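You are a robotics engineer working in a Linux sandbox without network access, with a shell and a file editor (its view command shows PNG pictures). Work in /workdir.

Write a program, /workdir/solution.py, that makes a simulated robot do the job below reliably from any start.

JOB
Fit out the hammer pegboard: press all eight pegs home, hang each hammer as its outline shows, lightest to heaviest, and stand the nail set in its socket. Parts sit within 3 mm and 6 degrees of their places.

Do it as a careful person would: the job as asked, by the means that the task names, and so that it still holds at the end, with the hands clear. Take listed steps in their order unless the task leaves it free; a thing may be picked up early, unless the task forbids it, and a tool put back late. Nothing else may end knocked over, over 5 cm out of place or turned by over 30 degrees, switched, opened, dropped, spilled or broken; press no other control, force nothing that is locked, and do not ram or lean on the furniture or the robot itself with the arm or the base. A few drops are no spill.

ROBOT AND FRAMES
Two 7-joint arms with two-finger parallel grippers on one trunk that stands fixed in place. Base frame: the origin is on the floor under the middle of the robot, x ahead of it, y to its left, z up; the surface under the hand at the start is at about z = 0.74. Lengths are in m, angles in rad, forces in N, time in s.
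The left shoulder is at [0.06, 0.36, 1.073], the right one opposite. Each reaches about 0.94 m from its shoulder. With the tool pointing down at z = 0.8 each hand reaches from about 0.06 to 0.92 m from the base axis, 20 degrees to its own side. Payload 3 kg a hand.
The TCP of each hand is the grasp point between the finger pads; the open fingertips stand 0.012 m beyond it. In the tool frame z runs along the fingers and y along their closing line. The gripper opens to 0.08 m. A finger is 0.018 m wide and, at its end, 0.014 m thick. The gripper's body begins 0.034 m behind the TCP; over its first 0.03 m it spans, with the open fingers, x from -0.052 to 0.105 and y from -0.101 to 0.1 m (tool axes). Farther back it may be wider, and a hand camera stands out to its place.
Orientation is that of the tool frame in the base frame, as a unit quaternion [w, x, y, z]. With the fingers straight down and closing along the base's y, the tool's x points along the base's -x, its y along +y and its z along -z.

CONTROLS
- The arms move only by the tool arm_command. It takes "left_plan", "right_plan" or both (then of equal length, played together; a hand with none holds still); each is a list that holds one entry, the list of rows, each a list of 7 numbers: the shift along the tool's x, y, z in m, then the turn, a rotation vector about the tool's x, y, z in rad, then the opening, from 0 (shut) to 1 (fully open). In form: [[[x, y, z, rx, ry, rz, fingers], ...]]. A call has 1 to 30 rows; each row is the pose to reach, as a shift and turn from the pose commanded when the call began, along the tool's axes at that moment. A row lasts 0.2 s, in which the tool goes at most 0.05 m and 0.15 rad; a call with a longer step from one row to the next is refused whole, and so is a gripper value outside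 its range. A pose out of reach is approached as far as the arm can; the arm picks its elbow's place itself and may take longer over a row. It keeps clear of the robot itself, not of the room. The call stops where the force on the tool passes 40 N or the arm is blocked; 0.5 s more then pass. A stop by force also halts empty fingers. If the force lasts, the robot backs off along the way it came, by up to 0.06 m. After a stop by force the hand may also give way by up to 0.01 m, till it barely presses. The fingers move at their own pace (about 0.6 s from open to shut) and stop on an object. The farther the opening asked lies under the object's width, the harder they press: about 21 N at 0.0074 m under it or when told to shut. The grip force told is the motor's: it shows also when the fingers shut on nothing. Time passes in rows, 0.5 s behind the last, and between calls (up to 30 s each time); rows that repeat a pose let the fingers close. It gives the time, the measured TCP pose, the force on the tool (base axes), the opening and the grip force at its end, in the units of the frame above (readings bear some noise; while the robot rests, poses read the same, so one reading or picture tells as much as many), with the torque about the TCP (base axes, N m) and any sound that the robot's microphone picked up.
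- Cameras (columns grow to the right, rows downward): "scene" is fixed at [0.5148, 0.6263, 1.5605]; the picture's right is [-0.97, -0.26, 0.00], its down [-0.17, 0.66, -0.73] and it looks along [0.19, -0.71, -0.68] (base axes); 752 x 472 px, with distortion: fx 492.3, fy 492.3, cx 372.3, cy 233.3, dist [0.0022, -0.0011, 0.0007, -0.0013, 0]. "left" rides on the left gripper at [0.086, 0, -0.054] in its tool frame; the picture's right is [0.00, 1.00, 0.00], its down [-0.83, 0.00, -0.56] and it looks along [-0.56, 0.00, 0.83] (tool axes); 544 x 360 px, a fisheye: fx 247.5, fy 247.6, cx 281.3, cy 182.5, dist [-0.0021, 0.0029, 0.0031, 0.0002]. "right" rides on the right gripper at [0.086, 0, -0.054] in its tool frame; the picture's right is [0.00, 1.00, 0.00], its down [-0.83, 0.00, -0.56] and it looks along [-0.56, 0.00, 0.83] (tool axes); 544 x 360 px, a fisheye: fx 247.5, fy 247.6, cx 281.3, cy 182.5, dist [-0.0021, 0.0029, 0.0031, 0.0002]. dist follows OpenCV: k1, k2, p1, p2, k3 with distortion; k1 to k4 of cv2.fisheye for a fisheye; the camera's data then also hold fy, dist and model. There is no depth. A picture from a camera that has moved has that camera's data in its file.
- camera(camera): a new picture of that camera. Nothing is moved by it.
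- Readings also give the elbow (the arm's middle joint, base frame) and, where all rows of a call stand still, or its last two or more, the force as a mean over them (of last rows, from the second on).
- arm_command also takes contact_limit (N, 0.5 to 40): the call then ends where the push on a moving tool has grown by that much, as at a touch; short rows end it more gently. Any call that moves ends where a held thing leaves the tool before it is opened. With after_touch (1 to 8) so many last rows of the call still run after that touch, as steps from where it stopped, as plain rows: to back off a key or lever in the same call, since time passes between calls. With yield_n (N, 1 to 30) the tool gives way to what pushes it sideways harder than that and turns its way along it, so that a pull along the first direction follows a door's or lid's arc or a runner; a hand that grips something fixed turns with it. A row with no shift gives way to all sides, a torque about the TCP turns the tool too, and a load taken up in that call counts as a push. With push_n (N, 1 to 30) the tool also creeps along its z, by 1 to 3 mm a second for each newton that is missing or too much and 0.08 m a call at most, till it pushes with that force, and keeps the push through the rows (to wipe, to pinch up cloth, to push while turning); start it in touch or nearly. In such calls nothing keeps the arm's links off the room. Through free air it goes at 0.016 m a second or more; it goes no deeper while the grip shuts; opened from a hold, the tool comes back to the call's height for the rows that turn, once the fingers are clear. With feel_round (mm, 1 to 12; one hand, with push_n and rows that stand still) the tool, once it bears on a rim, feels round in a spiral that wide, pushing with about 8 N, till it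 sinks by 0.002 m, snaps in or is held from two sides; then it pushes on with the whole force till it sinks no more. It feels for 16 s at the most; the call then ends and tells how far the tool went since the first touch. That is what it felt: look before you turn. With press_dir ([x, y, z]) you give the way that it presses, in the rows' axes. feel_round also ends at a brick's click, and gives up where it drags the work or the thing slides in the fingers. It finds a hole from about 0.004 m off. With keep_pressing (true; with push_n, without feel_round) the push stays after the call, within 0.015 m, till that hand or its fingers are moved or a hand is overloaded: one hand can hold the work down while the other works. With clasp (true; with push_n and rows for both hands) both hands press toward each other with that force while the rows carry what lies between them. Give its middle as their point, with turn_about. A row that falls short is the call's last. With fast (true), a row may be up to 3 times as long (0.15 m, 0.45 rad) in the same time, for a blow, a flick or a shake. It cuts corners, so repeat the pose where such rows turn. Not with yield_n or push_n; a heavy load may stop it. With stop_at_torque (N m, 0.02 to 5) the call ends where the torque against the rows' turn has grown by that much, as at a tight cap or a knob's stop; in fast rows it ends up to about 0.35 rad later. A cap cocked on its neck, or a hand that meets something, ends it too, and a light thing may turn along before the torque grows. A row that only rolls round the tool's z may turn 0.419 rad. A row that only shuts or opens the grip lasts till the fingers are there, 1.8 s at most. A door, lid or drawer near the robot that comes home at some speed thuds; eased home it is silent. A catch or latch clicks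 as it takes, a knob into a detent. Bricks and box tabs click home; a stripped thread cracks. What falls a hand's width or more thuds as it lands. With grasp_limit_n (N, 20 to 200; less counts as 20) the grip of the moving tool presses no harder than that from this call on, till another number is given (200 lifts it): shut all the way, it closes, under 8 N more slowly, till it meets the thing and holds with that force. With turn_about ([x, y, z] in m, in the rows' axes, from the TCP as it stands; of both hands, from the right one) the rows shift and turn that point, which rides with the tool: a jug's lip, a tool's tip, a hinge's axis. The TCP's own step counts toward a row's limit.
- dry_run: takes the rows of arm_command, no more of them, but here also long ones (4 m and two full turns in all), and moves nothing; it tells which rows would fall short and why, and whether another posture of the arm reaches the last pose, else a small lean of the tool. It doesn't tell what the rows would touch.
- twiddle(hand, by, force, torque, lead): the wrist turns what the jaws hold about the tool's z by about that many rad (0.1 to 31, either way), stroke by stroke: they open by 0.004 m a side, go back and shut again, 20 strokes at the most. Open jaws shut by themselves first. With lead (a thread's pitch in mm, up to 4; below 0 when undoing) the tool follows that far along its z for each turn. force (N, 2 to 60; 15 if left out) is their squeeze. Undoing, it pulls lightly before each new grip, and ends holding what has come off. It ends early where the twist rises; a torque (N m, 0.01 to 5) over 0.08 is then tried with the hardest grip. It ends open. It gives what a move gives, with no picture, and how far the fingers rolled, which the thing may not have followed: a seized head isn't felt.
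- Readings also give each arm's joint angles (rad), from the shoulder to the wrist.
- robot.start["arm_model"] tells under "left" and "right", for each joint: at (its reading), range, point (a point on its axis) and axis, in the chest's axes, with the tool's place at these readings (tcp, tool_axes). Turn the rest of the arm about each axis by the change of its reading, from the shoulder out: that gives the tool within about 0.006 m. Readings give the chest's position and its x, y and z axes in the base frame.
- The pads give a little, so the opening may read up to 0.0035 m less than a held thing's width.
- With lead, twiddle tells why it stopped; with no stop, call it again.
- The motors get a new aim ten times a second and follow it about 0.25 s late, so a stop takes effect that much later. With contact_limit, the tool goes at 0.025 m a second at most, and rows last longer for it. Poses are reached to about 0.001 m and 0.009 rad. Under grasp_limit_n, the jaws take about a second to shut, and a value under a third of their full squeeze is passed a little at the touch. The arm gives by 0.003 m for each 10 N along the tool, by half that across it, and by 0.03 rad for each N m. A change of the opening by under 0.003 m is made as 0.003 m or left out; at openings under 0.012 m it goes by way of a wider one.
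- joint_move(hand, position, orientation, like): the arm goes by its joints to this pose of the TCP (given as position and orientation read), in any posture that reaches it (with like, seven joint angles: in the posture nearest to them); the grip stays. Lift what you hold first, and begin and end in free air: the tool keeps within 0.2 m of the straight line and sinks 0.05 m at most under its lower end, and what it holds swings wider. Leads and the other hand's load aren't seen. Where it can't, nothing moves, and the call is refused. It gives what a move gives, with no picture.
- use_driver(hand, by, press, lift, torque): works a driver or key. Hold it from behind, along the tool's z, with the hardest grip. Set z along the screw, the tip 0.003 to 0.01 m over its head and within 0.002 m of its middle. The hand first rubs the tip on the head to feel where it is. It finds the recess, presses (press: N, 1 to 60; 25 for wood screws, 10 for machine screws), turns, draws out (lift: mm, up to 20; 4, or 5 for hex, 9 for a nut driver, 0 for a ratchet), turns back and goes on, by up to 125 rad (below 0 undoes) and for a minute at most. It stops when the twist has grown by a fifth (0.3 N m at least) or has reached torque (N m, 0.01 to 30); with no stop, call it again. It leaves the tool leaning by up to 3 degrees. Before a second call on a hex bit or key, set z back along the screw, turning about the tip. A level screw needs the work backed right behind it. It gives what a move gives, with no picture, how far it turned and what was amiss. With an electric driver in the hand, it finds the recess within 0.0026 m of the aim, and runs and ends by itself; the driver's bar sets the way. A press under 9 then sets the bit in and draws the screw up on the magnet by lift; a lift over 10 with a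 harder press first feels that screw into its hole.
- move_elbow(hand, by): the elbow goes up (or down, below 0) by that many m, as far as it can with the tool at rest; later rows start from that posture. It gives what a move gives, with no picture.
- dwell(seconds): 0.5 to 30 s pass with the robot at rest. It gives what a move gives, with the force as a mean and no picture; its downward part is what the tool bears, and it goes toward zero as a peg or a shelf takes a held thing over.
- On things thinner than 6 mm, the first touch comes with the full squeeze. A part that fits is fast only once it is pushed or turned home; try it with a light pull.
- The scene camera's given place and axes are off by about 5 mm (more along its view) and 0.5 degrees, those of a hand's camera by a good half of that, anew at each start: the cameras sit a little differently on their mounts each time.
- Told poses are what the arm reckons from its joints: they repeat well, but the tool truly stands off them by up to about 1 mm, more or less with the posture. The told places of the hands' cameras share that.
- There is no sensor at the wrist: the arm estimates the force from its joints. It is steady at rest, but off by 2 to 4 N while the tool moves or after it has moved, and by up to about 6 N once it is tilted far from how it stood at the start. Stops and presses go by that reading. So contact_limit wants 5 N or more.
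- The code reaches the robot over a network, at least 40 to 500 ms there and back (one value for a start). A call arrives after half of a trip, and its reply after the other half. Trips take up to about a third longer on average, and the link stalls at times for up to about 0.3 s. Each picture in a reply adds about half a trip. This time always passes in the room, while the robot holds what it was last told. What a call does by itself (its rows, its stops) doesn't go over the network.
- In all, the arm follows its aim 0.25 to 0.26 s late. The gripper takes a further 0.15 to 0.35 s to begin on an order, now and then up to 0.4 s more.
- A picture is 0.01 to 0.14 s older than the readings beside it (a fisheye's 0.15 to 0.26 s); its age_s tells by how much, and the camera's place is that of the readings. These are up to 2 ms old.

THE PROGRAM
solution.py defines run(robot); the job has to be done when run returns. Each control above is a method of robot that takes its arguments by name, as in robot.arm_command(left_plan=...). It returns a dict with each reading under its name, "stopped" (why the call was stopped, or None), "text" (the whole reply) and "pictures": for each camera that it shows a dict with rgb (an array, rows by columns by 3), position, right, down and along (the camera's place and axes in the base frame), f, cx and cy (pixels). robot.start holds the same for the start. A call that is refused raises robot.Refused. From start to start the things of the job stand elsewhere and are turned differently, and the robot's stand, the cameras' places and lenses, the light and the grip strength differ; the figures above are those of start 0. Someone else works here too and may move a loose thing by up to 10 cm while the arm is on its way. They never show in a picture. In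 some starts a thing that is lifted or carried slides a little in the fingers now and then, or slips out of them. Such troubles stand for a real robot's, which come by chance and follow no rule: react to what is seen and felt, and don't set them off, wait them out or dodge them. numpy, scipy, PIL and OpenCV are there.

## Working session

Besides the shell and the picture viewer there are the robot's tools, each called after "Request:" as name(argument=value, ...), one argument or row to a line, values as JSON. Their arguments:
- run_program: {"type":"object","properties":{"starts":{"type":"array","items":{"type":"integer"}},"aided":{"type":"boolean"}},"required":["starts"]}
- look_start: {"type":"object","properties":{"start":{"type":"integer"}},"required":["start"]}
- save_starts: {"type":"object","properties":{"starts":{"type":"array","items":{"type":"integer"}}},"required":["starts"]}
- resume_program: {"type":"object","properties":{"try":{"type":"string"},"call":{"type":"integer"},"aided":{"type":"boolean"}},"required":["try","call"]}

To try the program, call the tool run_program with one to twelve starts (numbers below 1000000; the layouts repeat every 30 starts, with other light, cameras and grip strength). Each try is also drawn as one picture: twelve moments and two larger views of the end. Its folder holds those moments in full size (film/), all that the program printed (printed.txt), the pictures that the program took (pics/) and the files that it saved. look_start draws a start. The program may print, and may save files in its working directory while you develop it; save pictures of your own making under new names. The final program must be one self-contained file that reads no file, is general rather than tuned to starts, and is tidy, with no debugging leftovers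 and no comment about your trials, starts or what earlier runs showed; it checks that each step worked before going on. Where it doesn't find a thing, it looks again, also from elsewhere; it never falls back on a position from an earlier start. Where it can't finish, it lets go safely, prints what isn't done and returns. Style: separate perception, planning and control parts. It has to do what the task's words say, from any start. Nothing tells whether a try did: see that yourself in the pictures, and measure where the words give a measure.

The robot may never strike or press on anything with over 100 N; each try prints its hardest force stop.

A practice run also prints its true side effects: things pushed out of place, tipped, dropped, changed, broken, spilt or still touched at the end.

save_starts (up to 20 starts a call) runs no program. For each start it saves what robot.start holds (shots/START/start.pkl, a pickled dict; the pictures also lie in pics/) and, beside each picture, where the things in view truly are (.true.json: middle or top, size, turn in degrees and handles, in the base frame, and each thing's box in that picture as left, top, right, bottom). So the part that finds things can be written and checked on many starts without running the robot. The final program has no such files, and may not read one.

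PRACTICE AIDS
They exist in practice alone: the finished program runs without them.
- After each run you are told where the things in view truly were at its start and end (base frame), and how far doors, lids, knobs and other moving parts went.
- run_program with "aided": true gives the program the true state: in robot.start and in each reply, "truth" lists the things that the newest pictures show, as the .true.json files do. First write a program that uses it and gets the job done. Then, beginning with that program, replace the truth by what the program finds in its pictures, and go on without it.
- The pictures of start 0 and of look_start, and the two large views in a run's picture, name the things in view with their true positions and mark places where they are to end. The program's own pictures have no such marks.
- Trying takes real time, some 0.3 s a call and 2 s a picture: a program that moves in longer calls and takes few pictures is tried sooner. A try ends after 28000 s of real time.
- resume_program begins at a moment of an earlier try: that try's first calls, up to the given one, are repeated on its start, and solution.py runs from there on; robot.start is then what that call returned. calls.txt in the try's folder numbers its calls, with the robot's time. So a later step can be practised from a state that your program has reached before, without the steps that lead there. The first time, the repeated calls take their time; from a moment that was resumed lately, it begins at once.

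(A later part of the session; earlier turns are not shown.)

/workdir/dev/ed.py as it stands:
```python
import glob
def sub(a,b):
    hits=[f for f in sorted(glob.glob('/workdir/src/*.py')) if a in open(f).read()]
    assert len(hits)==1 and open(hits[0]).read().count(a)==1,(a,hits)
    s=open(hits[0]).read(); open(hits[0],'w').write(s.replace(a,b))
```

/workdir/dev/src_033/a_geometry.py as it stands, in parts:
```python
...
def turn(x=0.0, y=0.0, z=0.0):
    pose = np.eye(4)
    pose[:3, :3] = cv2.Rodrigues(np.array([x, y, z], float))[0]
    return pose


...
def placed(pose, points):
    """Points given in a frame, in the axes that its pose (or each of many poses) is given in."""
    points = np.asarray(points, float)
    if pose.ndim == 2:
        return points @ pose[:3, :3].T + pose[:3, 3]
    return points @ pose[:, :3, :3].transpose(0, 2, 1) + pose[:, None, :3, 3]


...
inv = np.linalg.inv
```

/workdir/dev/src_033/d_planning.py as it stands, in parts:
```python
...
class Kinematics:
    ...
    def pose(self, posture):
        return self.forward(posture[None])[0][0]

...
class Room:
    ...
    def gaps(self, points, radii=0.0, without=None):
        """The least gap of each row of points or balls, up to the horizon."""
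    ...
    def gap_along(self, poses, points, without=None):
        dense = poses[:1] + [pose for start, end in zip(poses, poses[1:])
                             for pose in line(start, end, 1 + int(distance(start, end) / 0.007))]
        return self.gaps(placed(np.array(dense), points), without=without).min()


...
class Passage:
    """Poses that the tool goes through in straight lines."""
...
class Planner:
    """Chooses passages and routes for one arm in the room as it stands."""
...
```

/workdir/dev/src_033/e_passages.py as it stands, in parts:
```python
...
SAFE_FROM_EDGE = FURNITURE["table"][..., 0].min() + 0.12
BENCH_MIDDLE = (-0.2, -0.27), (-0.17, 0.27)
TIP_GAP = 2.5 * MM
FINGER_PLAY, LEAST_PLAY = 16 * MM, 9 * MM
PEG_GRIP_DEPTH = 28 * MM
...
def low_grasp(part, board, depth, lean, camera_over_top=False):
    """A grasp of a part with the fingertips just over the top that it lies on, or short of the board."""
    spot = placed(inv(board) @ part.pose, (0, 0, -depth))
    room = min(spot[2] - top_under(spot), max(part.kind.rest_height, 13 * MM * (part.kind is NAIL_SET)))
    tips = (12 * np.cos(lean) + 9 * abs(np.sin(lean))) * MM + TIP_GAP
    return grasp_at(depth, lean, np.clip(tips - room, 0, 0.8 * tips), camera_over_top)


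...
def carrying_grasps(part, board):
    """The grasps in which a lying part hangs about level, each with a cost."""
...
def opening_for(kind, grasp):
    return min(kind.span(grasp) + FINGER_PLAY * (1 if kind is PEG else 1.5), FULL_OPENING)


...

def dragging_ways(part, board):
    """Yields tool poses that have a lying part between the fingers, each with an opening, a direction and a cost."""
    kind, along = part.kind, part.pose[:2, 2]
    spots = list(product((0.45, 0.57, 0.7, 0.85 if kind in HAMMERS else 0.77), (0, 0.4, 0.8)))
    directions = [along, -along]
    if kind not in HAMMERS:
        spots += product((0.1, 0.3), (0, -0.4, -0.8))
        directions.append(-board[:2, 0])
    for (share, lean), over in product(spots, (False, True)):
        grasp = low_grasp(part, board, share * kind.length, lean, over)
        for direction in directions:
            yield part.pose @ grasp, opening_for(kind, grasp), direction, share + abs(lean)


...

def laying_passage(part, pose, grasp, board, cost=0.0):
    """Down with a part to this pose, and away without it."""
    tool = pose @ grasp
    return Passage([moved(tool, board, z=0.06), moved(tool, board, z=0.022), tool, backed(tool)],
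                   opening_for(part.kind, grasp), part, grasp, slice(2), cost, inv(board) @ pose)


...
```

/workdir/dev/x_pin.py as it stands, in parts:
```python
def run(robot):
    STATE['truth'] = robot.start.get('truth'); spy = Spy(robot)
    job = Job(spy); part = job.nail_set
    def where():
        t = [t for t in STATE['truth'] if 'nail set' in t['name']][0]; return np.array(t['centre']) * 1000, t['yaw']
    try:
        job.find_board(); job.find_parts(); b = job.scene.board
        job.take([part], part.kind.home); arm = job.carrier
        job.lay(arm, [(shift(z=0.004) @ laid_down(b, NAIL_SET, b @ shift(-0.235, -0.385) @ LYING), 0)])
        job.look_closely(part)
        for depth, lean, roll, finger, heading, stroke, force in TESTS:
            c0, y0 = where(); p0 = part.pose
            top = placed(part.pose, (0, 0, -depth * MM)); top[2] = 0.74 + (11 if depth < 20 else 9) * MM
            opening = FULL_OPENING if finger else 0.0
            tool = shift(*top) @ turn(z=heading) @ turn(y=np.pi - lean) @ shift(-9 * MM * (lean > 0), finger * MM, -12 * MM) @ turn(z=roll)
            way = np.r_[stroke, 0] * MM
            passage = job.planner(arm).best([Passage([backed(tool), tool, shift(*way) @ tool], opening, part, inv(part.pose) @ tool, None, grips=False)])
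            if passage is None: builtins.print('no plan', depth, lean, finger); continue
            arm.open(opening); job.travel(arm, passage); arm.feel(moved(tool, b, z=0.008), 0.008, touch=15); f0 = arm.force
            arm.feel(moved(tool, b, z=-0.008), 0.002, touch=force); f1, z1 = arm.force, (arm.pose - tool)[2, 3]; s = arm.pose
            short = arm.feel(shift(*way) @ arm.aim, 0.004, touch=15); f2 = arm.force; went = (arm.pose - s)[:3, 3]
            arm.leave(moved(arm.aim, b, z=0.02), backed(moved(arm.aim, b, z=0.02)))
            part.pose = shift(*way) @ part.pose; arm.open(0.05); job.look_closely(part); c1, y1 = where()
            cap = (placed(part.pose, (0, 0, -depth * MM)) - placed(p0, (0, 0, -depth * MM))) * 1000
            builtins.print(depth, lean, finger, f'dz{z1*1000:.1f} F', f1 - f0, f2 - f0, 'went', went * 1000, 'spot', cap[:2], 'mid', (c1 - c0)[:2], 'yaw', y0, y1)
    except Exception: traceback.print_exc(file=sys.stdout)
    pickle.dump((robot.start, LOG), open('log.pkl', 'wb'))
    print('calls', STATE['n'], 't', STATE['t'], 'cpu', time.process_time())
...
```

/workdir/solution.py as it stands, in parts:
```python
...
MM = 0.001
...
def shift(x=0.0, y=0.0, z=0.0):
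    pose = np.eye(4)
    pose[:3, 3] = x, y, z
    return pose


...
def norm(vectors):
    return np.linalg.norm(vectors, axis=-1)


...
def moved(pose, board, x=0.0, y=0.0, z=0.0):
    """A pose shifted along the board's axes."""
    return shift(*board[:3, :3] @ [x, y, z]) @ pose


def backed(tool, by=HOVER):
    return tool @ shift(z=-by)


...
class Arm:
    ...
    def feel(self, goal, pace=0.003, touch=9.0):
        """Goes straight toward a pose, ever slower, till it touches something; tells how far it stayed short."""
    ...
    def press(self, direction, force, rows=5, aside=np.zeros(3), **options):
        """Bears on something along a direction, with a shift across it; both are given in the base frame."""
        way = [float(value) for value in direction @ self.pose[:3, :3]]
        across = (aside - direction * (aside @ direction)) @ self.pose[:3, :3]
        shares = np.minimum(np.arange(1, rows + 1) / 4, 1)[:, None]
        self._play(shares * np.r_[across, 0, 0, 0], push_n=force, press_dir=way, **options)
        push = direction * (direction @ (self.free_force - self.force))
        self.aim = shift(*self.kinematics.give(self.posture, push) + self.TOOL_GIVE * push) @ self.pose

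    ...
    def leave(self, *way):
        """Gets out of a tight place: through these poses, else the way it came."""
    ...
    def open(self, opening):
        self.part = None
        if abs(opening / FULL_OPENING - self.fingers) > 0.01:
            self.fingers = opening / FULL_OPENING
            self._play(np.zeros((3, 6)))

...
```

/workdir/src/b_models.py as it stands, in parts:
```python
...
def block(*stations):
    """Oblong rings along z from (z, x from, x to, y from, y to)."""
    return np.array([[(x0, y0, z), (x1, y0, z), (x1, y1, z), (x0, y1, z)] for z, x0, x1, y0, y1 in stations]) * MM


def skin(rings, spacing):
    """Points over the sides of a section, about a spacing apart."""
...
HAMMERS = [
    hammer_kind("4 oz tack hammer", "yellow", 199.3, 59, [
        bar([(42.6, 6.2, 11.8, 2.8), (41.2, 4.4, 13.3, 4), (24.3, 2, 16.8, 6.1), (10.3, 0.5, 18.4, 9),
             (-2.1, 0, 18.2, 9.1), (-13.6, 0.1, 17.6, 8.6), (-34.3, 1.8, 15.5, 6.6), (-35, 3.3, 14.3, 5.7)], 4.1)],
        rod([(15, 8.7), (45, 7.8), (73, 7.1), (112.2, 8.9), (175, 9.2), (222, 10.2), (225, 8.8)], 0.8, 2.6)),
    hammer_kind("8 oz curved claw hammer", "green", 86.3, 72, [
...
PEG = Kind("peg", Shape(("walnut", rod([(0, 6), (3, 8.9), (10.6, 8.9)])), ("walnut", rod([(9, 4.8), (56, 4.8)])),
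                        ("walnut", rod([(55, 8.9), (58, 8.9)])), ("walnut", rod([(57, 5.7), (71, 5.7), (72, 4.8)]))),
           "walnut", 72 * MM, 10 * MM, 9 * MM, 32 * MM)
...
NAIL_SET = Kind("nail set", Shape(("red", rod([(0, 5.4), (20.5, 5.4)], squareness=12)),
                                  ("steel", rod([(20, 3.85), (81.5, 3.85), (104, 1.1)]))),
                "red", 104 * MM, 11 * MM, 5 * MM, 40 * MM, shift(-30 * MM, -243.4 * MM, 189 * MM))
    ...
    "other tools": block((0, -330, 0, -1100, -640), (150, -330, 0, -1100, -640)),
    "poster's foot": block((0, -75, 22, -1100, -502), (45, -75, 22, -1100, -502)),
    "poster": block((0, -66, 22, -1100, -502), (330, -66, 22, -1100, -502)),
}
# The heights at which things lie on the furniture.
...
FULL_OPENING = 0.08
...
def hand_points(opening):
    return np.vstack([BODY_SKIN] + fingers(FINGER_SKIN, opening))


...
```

Request:
run_program(
  starts=[8],
  aided=true,
)

```text
start 8: the program ran to its end; ended at 212 s after 110 calls; force stops 0; side effects: none; picture: runs/035_start8/film.png
truly, at the start (base frame, m): yellow tack hammer middle [0.664, -0.158, 0.748], turned -80.0 degrees; green curved claw hammer middle [0.717, -0.298, 0.751], turned -97.0 degrees; black straight claw hammer middle [0.714, 0.261, 0.752], turned -90.0 degrees; white cross peen hammer middle [0.658, 0.111, 0.753], turned -92.0 degrees; nail set middle [0.684, -0.384, 0.756], turned -90.0 degrees; hammer peg middle [0.622, 0.009, 0.782], turned -90.0 degrees; hammer peg middle [0.622, -0.039, 0.782], turned -90.0 degrees; hammer peg middle [0.664, 0.009, 0.782], turned -90.0 degrees; hammer peg middle [0.664, -0.039, 0.782], turned -90.0 degrees; hammer peg middle [0.706, 0.009, 0.782], turned -90.0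 degrees; hammer peg middle [0.706, -0.039, 0.782], turned -90.0 degrees; hammer peg middle [0.748, 0.009, 0.782], turned -90.0 degrees; hammer peg middle [0.748, -0.039, 0.782], turned -90.0 degrees
truly, at the end (base frame, m): yellow tack hammer middle [0.664, -0.158, 0.748], turned -80.0 degrees; green curved claw hammer middle [0.717, -0.298, 0.751], turned -97.0 degrees; black straight claw hammer middle [0.714, 0.261, 0.752], turned -90.0 degrees; white cross peen hammer middle [0.658, 0.111, 0.753], turned -92.0 degrees; nail set middle [0.581, -0.418, 0.745], turned -121.0 degrees; hammer peg middle [0.622, 0.009, 0.782], turned -90.0 degrees; hammer peg middle [0.622, -0.039, 0.782], turned -90.0 degrees; hammer peg middle [0.664, 0.009, 0.782], turned -90.0 degrees; hammer peg middle [0.664, -0.039, 0.782], turned -90.0 degrees; hammer peg middle [0.706, 0.009, 0.782], turned -90.0 degrees; hammer peg middle [0.706, -0.039, 0.782], turned -90.0 degrees; hammer peg middle [0.748, 0.009, 0.782], turned -90.0 degrees; hammer peg middle [0.748, -0.039, 0.782], turned -90.0 degrees; worn face middle [0.583, -0.5, 0.757], turned -90.0 degrees; worn face middle [0.583, -0.565, 0.757], turned -90.0 degrees; scrap tray middle [0.71, -0.55, 0.753], turned -90.0 degrees
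10 0 0 dz0.5 F [-0.1 -0.3  0.1] [-1.3  1.2 -2.3] went [ -0.7 -25.    0.3] spot [  0.9 -12.5] mid [4. 5.] yaw -90.0 -114.0
no plan 10 0 47
10 0.55 0 dz0.6 F [-0.1  0.2 -0.2] [-1.   1.1 -1.5] went [-14.5 -20.3  -0.1] spot [-5.  -6.7] mid [-3. -3.] yaw -114.0 -120.0
no plan 10 0.8 -47
50 0 0 dz0.7 F [-0.1  0.6 -0.2] [-0.7  1.3 -0.5] went [-24.7  -0.2   0.1] spot [-1.2 -0.3] mid [-1.  0.] yaw -120.0 -120.0
no plan 50 0.55 47
50 0 47 dz0.6 F [0.  0.3 0.8] [ 0.1  0.  -0.3] went [  0.  -24.7  -0.1] spot [ 0.3 -2. ] mid [ 0. -2.] yaw -120.0 -120.0
50 0.55 0 dz0.3 F [0.3 0.2 1. ] [-0.4 -0.3 -0.2] went [ 0.  25.  -0.1] spot [-0.1  0.9] mid [0. 0.] yaw -120.0 -120.0
10 0.3 47 dz0.4 F [1.  0.7 1.4] [0.5 1.4 1.9] went [ -0.4 -19.6  -0.1] spot [ -0.4 -20.6] mid [  0. -19.] yaw -120.0 -121.0
#110 calls 110 t 212.1 cpu 31.049539547
```

```bash
cd /workdir && python3 - <<'E'
exec(open('/workdir/dev/ed.py').read())
sub('''        shares = np.minimum(np.arange(1, rows + 1) / 4, 1)[:, None]
''','''        shares = np.minimum(np.arange(1, rows + 1) / max(4, norm(across) / (4 * MM)), 1)[:, None]
''')
s=open('/workdir/dev/x_pin.py').read()
s=s.replace("arm.feel(moved(tool, b, z=-0.008), 0.002, touch=force); f1","arm.feel(tool); arm.free_force = arm.force; arm.press(-b[:3, 2], force); f1")
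s=s.replace("short = arm.feel(shift(*way) @ arm.aim, 0.004, touch=15); f2","arm.press(-b[:3, 2], force, 10, way); f2")
s=s.replace("arm.leave(moved(arm.aim, b, z=0.02), backed(moved(arm.aim, b, z=0.02)))","arm.leave(moved(arm.pose, b, z=0.02), backed(moved(arm.pose, b, z=0.02)))")
s=s[:s.index('TESTS = ')]+'''TESTS = [(10, 0, 0, 0, 0, (0, -25), 6), (10, 0.3, 0, 47, 0.8, (0, 25), 6), (10, 0.55, 0, 0, 0, (-15, -20), 6), (10, 0.6, np.pi, 0, 0, (5, 20), 6),
         (50, 0, 0, 0, 0, (-25, 0), 6), (50, 0.55, 0, 0, 0, (20, 0), 6), (50, 0, 0, 47, 0, (0, -25), 6), (50, 0.55, 0, 0, 0, (0, 25), 6), (10, 0.3, 0, 47, 0.8, (0, -20), 9), (75, 0.8, np.pi, 0, 0, (-20, 0), 9)]
'''
open('/workdir/dev/x_pin.py','w').write(s)
E
cat src/[a-z]_*.py dev/hook.py dev/x_pin.py > solution.py
```

```text
(no output)
```

Request:
run_program(
  starts=[8],
  aided=true,
)

```text
start 8: the program ran to its end; ended at 328 s after 180 calls; force stops 0; side effects: none; picture: runs/036_start8/film.png
truly, at the start (base frame, m): yellow tack hammer middle [0.664, -0.158, 0.748], turned -80.0 degrees; green curved claw hammer middle [0.717, -0.298, 0.751], turned -97.0 degrees; black straight claw hammer middle [0.714, 0.261, 0.752], turned -90.0 degrees; white cross peen hammer middle [0.658, 0.111, 0.753], turned -92.0 degrees; nail set middle [0.684, -0.384, 0.756], turned -90.0 degrees; hammer peg middle [0.622, 0.009, 0.782], turned -90.0 degrees; hammer peg middle [0.622, -0.039, 0.782], turned -90.0 degrees; hammer peg middle [0.664, 0.009, 0.782], turned -90.0 degrees; hammer peg middle [0.664, -0.039, 0.782], turned -90.0 degrees; hammer peg middle [0.706, 0.009, 0.782], turned -90.0 degrees; hammer peg middle [0.706, -0.039, 0.782], turned -90.0 degrees; hammer peg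 middle [0.748, 0.009, 0.782], turned -90.0 degrees; hammer peg middle [0.748, -0.039, 0.782], turned -90.0 degrees
truly, at the end (base frame, m): yellow tack hammer middle [0.664, -0.158, 0.748], turned -80.0 degrees; green curved claw hammer middle [0.717, -0.298, 0.751], turned -97.0 degrees; black straight claw hammer middle [0.714, 0.261, 0.752], turned -90.0 degrees; white cross peen hammer middle [0.658, 0.111, 0.753], turned -92.0 degrees; nail set middle [0.547, -0.418, 0.745], turned -91.0 degrees; hammer peg middle [0.622, 0.009, 0.782], turned -90.0 degrees; hammer peg middle [0.622, -0.039, 0.782], turned -90.0 degrees; hammer peg middle [0.664, 0.009, 0.782], turned -90.0 degrees; hammer peg middle [0.664, -0.039, 0.782], turned -90.0 degrees; hammer peg middle [0.706, 0.009, 0.782], turned -90.0 degrees; hammer peg middle [0.706, -0.039, 0.782], turned -90.0 degrees; hammer peg middle [0.748, 0.009, 0.782], turned -90.0 degrees; hammer peg middle [0.748, -0.039, 0.782], turned -90.0 degrees; worn face middle [0.583, -0.5, 0.757], turned -90.0 degrees; worn face middle [0.583, -0.565, 0.757], turned -90.0 degrees; scrap tray middle [0.71, -0.55, 0.753], turned -90.0 degrees
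10 0 0 dz0.5 F [-2.1 -0.2  7.8] [-0.3  3.1  8. ] went [  0.9 -23.4   0. ] spot [  0.6 -25.1] mid [  0. -24.] yaw -90.0 -91.0
10 0.3 47 dz-0.0 F [-1.6  0.1  7.7] [ 0.7 -1.8  6. ] went [ 0.5 24.3  0. ] spot [-0.1 25.4] mid [ 0. 25.] yaw -91.0 -91.0
10 0.55 0 dz-0.1 F [-0.2 -1.3  5.5] [0.8 0.3 5.7] went [-14.8 -19.1   0.2] spot [-15.5 -18.6] mid [-15. -19.] yaw -91.0 -91.0
10 0.6 0 dz-0.1 F [ 0. -1.  6.] [ 0.4 -2.3  6.2] went [ 4.9 19.1  0. ] spot [ 4.1 19.2] mid [ 5. 19.] yaw -91.0 -91.0
50 0 0 dz-0.1 F [-1.   0.7  6.4] [0.8 0.2 6.7] went [-24.7   0.2   0. ] spot [-24.6   0.4] mid [-25.   1.] yaw -91.0 -91.0
50 0.55 0 dz-0.4 F [ 0.6 -0.7  6.2] [-0.3  0.1  6. ] went [20.6  0.5 -0.1] spot [21.   0.9] mid [21.  0.] yaw -91.0 -91.0
50 0 47 dz-0.1 F [-1.1  0.1  5.7] [0.5 1.  6.7] went [  0.5 -25.   -0.2] spot [  0.  -25.5] mid [  0. -25.] yaw -91.0 -91.0
50 0.55 0 dz-0.5 F [ 0.2 -0.9  5.7] [ 0.1 -3.2  5.8] went [ 0.3 24.5  0.1] spot [ 0.4 24.7] mid [ 0. 24.] yaw -91.0 -91.0
10 0.3 47 dz-0.7 F [0.1 0.5 8.7] [-1.1  2.3 11. ] went [  0.2 -19.2  -0.1] spot [ -1. -20.] mid [ -1. -20.] yaw -91.0 -91.0
75 0.8 0 dz-1.1 F [-0.1  0.8  7.2] [ 1.3 -0.8  8.7] went [-19.   -0.1  -0.1] spot [-19.1  -0.3] mid [-19.   0.] yaw -91.0 -91.0
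#180 calls 180 t 328.2 cpu 31.883506662
```

```bash
cd /workdir && python3 - <<'E'
exec(open('/workdir/dev/ed.py').read())
s=open('/workdir/src/e_passages.py').read()
a=s.index('def dragging_ways'); b=s.index('def laying_passage')
sub(s[a:b],'''def pinching_holds(part, board):
    """Yields tool poses that have a lying part between the fingers, each with an opening and a cost."""
    kind = part.kind
    spots = list(product((0.45, 0.57, 0.7, 0.85 if kind in HAMMERS else 0.77), (0, 0.4, 0.8)))
    if kind not in HAMMERS:
        spots += product((0.1, 0.3), (0, -0.4, -0.8))
    for (share, lean), over in product(spots, (False, True)):
        grasp = low_grasp(part, board, share * kind.length, lean, over)
        yield part.pose @ grasp, opening_for(kind, grasp), share + abs(lean)


def pinning_holds(part, board):
    """Yields the same with the fingertips on top of the part: both of them, or one where the palm has no room."""
    kind, local = part.kind, inv(board) @ part.pose
    leans = [(0, 0), (0.3, 0), (0.55, 0), (0, np.pi), (0.4, np.pi), (0.8, np.pi), (0.92, np.pi)]
    hands = [(0, 0), (FULL_OPENING, 47 * MM), (FULL_OPENING, -47 * MM)]
    for depth in np.array([0.1, 0.4, 0.7]) * kind.length:
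        height = placed(local, kind.skin[abs(kind.skin[:, 2] + depth) < 9 * MM])[:, 2].max() + 2 * MM
        spot = board @ shift(*placed(local, (0, 0, -depth))[:2], height)
        for heading, (opening, finger), (lean, roll) in product(np.linspace(-np.pi / 2, np.pi / 2, 7), hands, leans):
            tip = shift(-9 * MM * (lean > 0), finger, -12 * MM)
            tool = spot @ turn(z=heading) @ turn(y=np.pi - lean) @ tip @ turn(z=roll)
            yield tool, opening, 1 + lean + 10 * abs(finger) + 10 * abs(depth - kind.balance) + 0.2 * abs(heading)


def useful_strokes(part, board, room):
    """Shifts along the top that take a part toward the bench's middle or to where the hand has room, with costs."""
    kind, along = part.kind, np.arctan2(*part.pose[1::-1, 2])
    hands = np.array([placed(grasp, hand_points(opening_for(kind, grasp)))
                      for grasp, _ in carrying_grasps(part, board)[:3]])
    strokes = []
    for aside, length in product(np.arange(-3, 5) * np.pi / 4, (0.03, 0.05, 0.08)):
        stroke = length * turn(z=along + aside)[:3, 0]
        end = shift(*stroke) @ part.pose
        spots = placed(inv(board) @ [part.pose, end], [(0, 0, -kind.balance)])[:, 0, :2]
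        before, after = norm(spots - np.clip(spots, *BENCH_MIDDLE))
        cramped = room.gaps(placed(end, hands), without=part).max() < 4 * MM
        if spots[1, 0] > min(spots[0, 0] - 5 * MM, SAFE_FROM_EDGE) and (after < before or not cramped):
            scrapes = room.gap_along([shift(*0.3 * stroke) @ part.pose, end], kind.skin, part) < Planner.LEAST_GAP
            strokes.append((stroke, 30 * (after - before) + 5 * cramped + 8 * length + SCRAPING * scrapes))
    return strokes


def sliding_passages(part, board, room):
    """To a lying part, and on with it along the top. A peg would roll from under a finger if it went sideways."""
    strokes, passages = useful_strokes(part, board, room), []
    for grips, holds in ((True, pinching_holds(part, board)), (False, pinning_holds(part, board))):
        for tool, opening, cost in holds:
            hand, grasp = hand_points(opening), inv(part.pose) @ tool
            if room.gaps(placed(np.array([tool, backed(tool)]), hand), without=part).min() < Planner.LEAST_GAP:
                continue
            for stroke, extra in strokes:
                lengthwise = abs(stroke @ part.pose[:3, 2]) > 0.8 * norm(stroke)
                if lengthwise or part.kind is NAIL_SET or grips == (part.kind is PEG):
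                    poses = [backed(tool), tool, shift(*stroke) @ tool]
                    passages.append(Passage(poses, opening, part, grasp, None, cost + extra, grips=grips))
    return sorted(passages, key=lambda passage: passage.cost)


''')
sub('''TIP_GAP = 2.5 * MM
''','''SCRAPING = 20    # the cost of sliding a part along something that it touches
TIP_GAP = 2.5 * MM
''')
sub('''    "poster's foot": block((0, -75, 22, -1100, -502), (45, -75, 22, -1100, -502)),
    "poster": block((0, -66, 22, -1100, -502), (330, -66, 22, -1100, -502)),
''','''    "poster's foot": block((0, -75, -55, -1100, -502), (45, -75, -55, -1100, -502)),
    "poster": block((20, -66, 22, -1100, -502), (330, -66, 22, -1100, -502)),
''')
E
sed -n '/^def sim/,$p' dev/z2.py
```

```text
def sim(a):
    key,seed=a; rng=np.random.default_rng(seed); s=seed%30
    sc,part,home,planners=setup(s,key,rng); b=sc.board; t0=time.time()
    loc=inv(b)@part.pose; c=placed(loc,(0,0,-part.kind.balance))
    o=f'{key} {seed} ({c[0]*1000:.0f},{c[1]*1000:.0f}) {np.degrees(np.arctan2(loc[1,2],loc[0,2])):.0f}:'
    for _ in range(5):
        if plan_fetch(planners(),[part],home,b): o+=' fetch'; break
        r=plan_relay(planners(),part,sc)
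        if r and key=='peg' and not is_upright(r[2][0][0]): o+=' lay'+'E'*int(abs(r[1].grasp[2,1])>.9); part.pose=b@planners()[r[0]].best([laying_passage(part,p,r[1].grasp,b,c) for p,c in r[2]]).goal; continue
        if r:
            o+=' relay'
            if key=='peg' and len(sys.argv)>3: g=r[1].grasp; o+=f'_{np.arcsin(g[2,2]):.2f}_{int(g[1,1]<0)}_'
            break
        d=best_choice(planners(),sliding_passages(part,b,Room(sc)))
        if not d: o+=' NONE'; break
        name='drag' if d[1].grips else 'rake'
        new=d[1].poses[-1]@inv(d[1].grasp); o+=f' {name[:4]}{distance(new,part.pose)*1000:.0f}'; part.pose=new
    else: o+=' NONE'
    return o+f' {time.time()-t0:.0f}s'
if __name__=='__main__':
    from multiprocessing import Pool
    with Pool(2) as P: R=P.map(sim,[(sys.argv[1],k) for k in range(int(sys.argv[2]))],1)
    from collections import Counter
    print(Counter(' '.join(w.rstrip('0123456789') for w in r.split(':')[1].split()[:-1]) for r in R))
    print(' | '.join(r.split(' ',1)[1].rsplit(' ',1)[0].replace(' NONE','') for r in R if 'NONE' in r)); print('ok',np.mean(['NONE' not in r for r in R]),'max time',max(int(r.split()[-1][:-1]) for r in R))
```

```bash
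cd /workdir && ls -la src dev | head -120 && wc -l src/*.py && cat dev/mk.sh && cat dev/ed.py
```

```text
dev:
total 107076
drwxr-xr-x 12 agent agent      4096 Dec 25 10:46 .
drwxr-xr-x 10 agent agent      4096 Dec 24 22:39 ..
-rw-r--r--  1 agent agent      4214 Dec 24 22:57 T.py
-rw-r--r--  1 agent agent      2030 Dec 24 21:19 ba1.py
-rw-r--r--  1 agent agent      4145 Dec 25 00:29 ba2.py
-rw-r--r--  1 agent agent     83319 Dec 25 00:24 ba3.pkl
-rw-r--r--  1 agent agent      6588 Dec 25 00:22 ba3.py
-rw-r--r--  1 agent agent     87054 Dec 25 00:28 ba4.pkl
-rw-r--r--  1 agent agent      7496 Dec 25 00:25 ba4.py
-rw-r--r--  1 agent agent      3776 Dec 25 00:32 ba5.py
-rw-r--r--  1 agent agent      3470 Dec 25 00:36 ba6.py
-rw-r--r--  1 agent agent      2262 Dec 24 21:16 base.py
-rw-r--r--  1 agent agent   7644203 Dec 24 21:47 boardcams.pkl
-rw-r--r--  1 agent agent       367 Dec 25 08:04 c1.py
-rw-r--r--  1 agent agent      1277 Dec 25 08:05 c2.py
-rw-r--r--  1 agent agent       739 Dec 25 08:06 c3.py
-rw-r--r--  1 agent agent      1984 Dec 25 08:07 c4.py
-rw-r--r--  1 agent agent      4014 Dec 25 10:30 c5.py
-rw-r--r--  1 agent agent      1346 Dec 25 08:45 c6.py
-rw-r--r--  1 agent agent      1167 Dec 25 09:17 c7.py
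-rw-r--r--  1 agent agent      1409 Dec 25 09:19 c8.py
-rw-r--r--  1 agent agent       789 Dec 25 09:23 c9.py
-rw-r--r--  1 agent agent      1920 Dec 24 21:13 cam.py
-rw-r--r--  1 agent agent      1165 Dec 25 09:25 d1.py
-rw-r--r--  1 agent agent      1151 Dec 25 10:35 d10.py
-rw-r--r--  1 agent agent       716 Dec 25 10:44 d11.py
-rw-r--r--  1 agent agent      1084 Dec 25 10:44 d12.py
-rw-r--r--  1 agent agent       696 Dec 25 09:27 d2.py
-rw-r--r--  1 agent agent      1145 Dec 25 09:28 d3.py
-rw-r--r--  1 agent agent      1053 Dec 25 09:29 d4.py
-rw-r--r--  1 agent agent      1403 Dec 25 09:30 d5.py
-rw-r--r--  1 agent agent       279 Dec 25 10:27 d6.py
-rw-r--r--  1 agent agent      1128 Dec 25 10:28 d7.py
-rw-r--r--  1 agent agent      1359 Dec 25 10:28 d8.py
-rw-r--r--  1 agent agent       421 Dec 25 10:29 d9.py
-rw-r--r--  1 agent agent      1874 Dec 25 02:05 ds.py
-rw-r--r--  1 agent agent      1196 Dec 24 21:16 e1.py
-rw-r--r--  1 agent agent       944 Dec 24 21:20 e2.py
-rw-r--r--  1 agent agent      2619 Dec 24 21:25 e3.py
-rw-r--r--  1 agent agent      1259 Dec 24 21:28 e4.py
-rw-r--r--  1 agent agent       287 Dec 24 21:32 e5.py
-rw-r--r--  1 agent agent      2085 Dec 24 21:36 e6.py
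-rw-r--r--  1 agent agent      2091 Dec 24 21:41 e7.py
-rw-r--r--  1 agent agent      1368 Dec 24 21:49 e8.py
-rw-r--r--  1 agent agent       248 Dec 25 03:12 ed.py
-rw-r--r--  1 agent agent      1423 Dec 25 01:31 ev.py
-rw-r--r--  1 agent agent      2215 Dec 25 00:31 ev1.py
-rw-r--r--  1 agent agent      2475 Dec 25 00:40 ev2.py
-rw-r--r--  1 agent agent      1230 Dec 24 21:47 ext1.py
-rw-r--r--  1 agent agent      1484 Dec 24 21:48 ext2.py
-rw-r--r--  1 agent agent      1274 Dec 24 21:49 ext3.py
-rw-r--r--  1 agent agent       401 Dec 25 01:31 fin.py
-rw-r--r--  1 agent agent       991 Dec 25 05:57 h1.py
-rw-r--r--  1 agent agent      1105 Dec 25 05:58 h2.py
-rw-r--r--  1 agent agent       604 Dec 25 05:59 h3.py
-rw-r--r--  1 agent agent      1101 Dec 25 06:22 h4.py
-rw-r--r--  1 agent agent      5219 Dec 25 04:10 hook.py
-rw-r--r--  1 agent agent      1819 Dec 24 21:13 kin.py
-rw-r--r--  1 agent agent      1870 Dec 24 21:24 kinb.py
-rw-r--r--  1 agent agent       477 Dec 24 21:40 m1.py
-rw-r--r--  1 agent agent       638 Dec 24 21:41 m2.py
-rw-r--r--  1 agent agent       441 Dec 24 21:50 m3.py
-rw-r--r--  1 agent agent      1384 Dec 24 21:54 m4.py
-rwxr-xr-x  1 agent agent       162 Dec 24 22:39 mk.sh
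-rwxr-xr-x  1 agent agent       124 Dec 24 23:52 mkx.sh
-rw-r--r--  1 agent agent         2 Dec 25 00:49 mode
-rw-r--r--  1 agent agent       550 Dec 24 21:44 mont.py
-rw-r--r--  1 agent agent      1335 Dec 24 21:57 p1.py
-rw-r--r--  1 agent agent      1189 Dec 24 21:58 p2.py
-rw-r--r--  1 agent agent       467 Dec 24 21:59 p3.py
-rw-r--r--  1 agent agent      1341 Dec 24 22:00 p4.py
-rw-r--r--  1 agent agent      1598 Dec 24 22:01 p5.py
-rw-r--r--  1 agent agent      2986 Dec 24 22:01 p6.py
-rw-r--r--  1 agent agent      1122 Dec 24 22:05 p7.py
-rw-r--r--  1 agent agent      1204 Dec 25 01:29 pp.py
-rw-r--r--  1 agent agent 100800442 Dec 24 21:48 prof.pkl
-rw-r--r--  1 agent agent      1198 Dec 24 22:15 q1.py
-rw-r--r--  1 agent agent       907 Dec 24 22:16 q2.py
-rw-r--r--  1 agent agent      3469 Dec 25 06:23 q3.py
-rw-r--r--  1 agent agent      1081 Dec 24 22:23 q4.py
-rw-r--r--  1 agent agent      1363 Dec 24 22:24 q5.py
-rw-r--r--  1 agent agent       514 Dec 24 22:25 q6.py
-rw-r--r--  1 agent agent       714 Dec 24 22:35 q7.py
-rw-r--r--  1 agent agent       715 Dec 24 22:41 r1.py
-rw-r--r--  1 agent agent      2230 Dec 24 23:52 resume.py
-rw-r--r--  1 agent agent       381 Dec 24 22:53 s1.py
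-rw-r--r--  1 agent agent       521 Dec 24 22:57 s2.py
-rw-r--r--  1 agent agent       356 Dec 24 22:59 s3.py
-rwxr-xr-x  1 agent agent       324 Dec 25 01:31 sb.sh
-rwxr-xr-x  1 agent agent       258 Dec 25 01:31 show.sh
-rw-r--r--  1 agent agent     98376 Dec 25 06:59 solution_027.py
drwxr-xr-x  2 agent agent      4096 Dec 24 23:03 src_013
drwxr-xr-x  2 agent agent      4096 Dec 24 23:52 src_014
drwxr-xr-x  2 agent agent      4096 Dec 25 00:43 src_015
drwxr-xr-x  2 agent agent      4096 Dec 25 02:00 src_018
drwxr-xr-x  2 agent agent      4096 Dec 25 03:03 src_020
drwxr-xr-x  2 agent agent      4096 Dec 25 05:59 src_024
drwxr-xr-x  2 agent agent      4096 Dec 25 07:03 src_027
drwxr-xr-x  2 agent agent      4096 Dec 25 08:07 src_030
drwxr-xr-x  2 agent agent      4096 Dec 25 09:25 src_032
drwxr-xr-x  2 agent agent      4096 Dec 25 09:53 src_033
-rw-r--r--  1 agent agent      9902 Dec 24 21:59 startcams.pkl
-rw-r--r--  1 agent agent      1194 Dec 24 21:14 sweep.py
-rw-r--r--  1 agent agent       996 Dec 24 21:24 t1.py
-rw-r--r--  1 agent agent      1011 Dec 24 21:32 t2.py
-rw-r--r--  1 agent agent       383 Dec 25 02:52 v1.py
-rw-r--r--  1 agent agent       431 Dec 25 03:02 v2.py
-rw-r--r--  1 agent agent     56212 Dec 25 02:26 w1.pkl
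-rw-r--r--  1 agent agent       858 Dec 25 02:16 w1.py
-rw-r--r--  1 agent agent       786 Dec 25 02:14 w2.py
-rw-r--r--  1 agent agent       913 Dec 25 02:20 w3.py
-rw-r--r--  1 agent agent      1342 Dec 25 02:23 w4.py
-rw-r--r--  1 agent agent      1318 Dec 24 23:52 x_cal.py
-rw-r--r--  1 agent agent      1589 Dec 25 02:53 x_drop.py
-rw-r--r--  1 agent agent      2536 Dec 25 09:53 x_nail.py
-rw-r--r--  1 agent agent      2591 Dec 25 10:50 x_pin.py
-rw-r--r--  1 agent agent      1132 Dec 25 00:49 x_press.py
-rw-r--r--  1 agent agent       367 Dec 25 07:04 x_second.py
   79 src/a_geometry.py
  248 src/b_models.py
  426 src/c_perception.py
  283 src/d_planning.py
  309 src/e_passages.py
  154 src/f_control.py
  439 src/g_job.py
 1938 total
#!/bin/sh
cd /workdir; cat src/[a-z]_*.py > solution.py
[ "$1" = final ] || cat dev/hook.py >> solution.py
python3 -m py_compile solution.py && wc -l solution.py
import glob
def sub(a,b):
    hits=[f for f in sorted(glob.glob('/workdir/src/*.py')) if a in open(f).read()]
    assert len(hits)==1 and open(hits[0]).read().count(a)==1,(a,hits)
    s=open(hits[0]).read(); open(hits[0],'w').write(s.replace(a,b))
```

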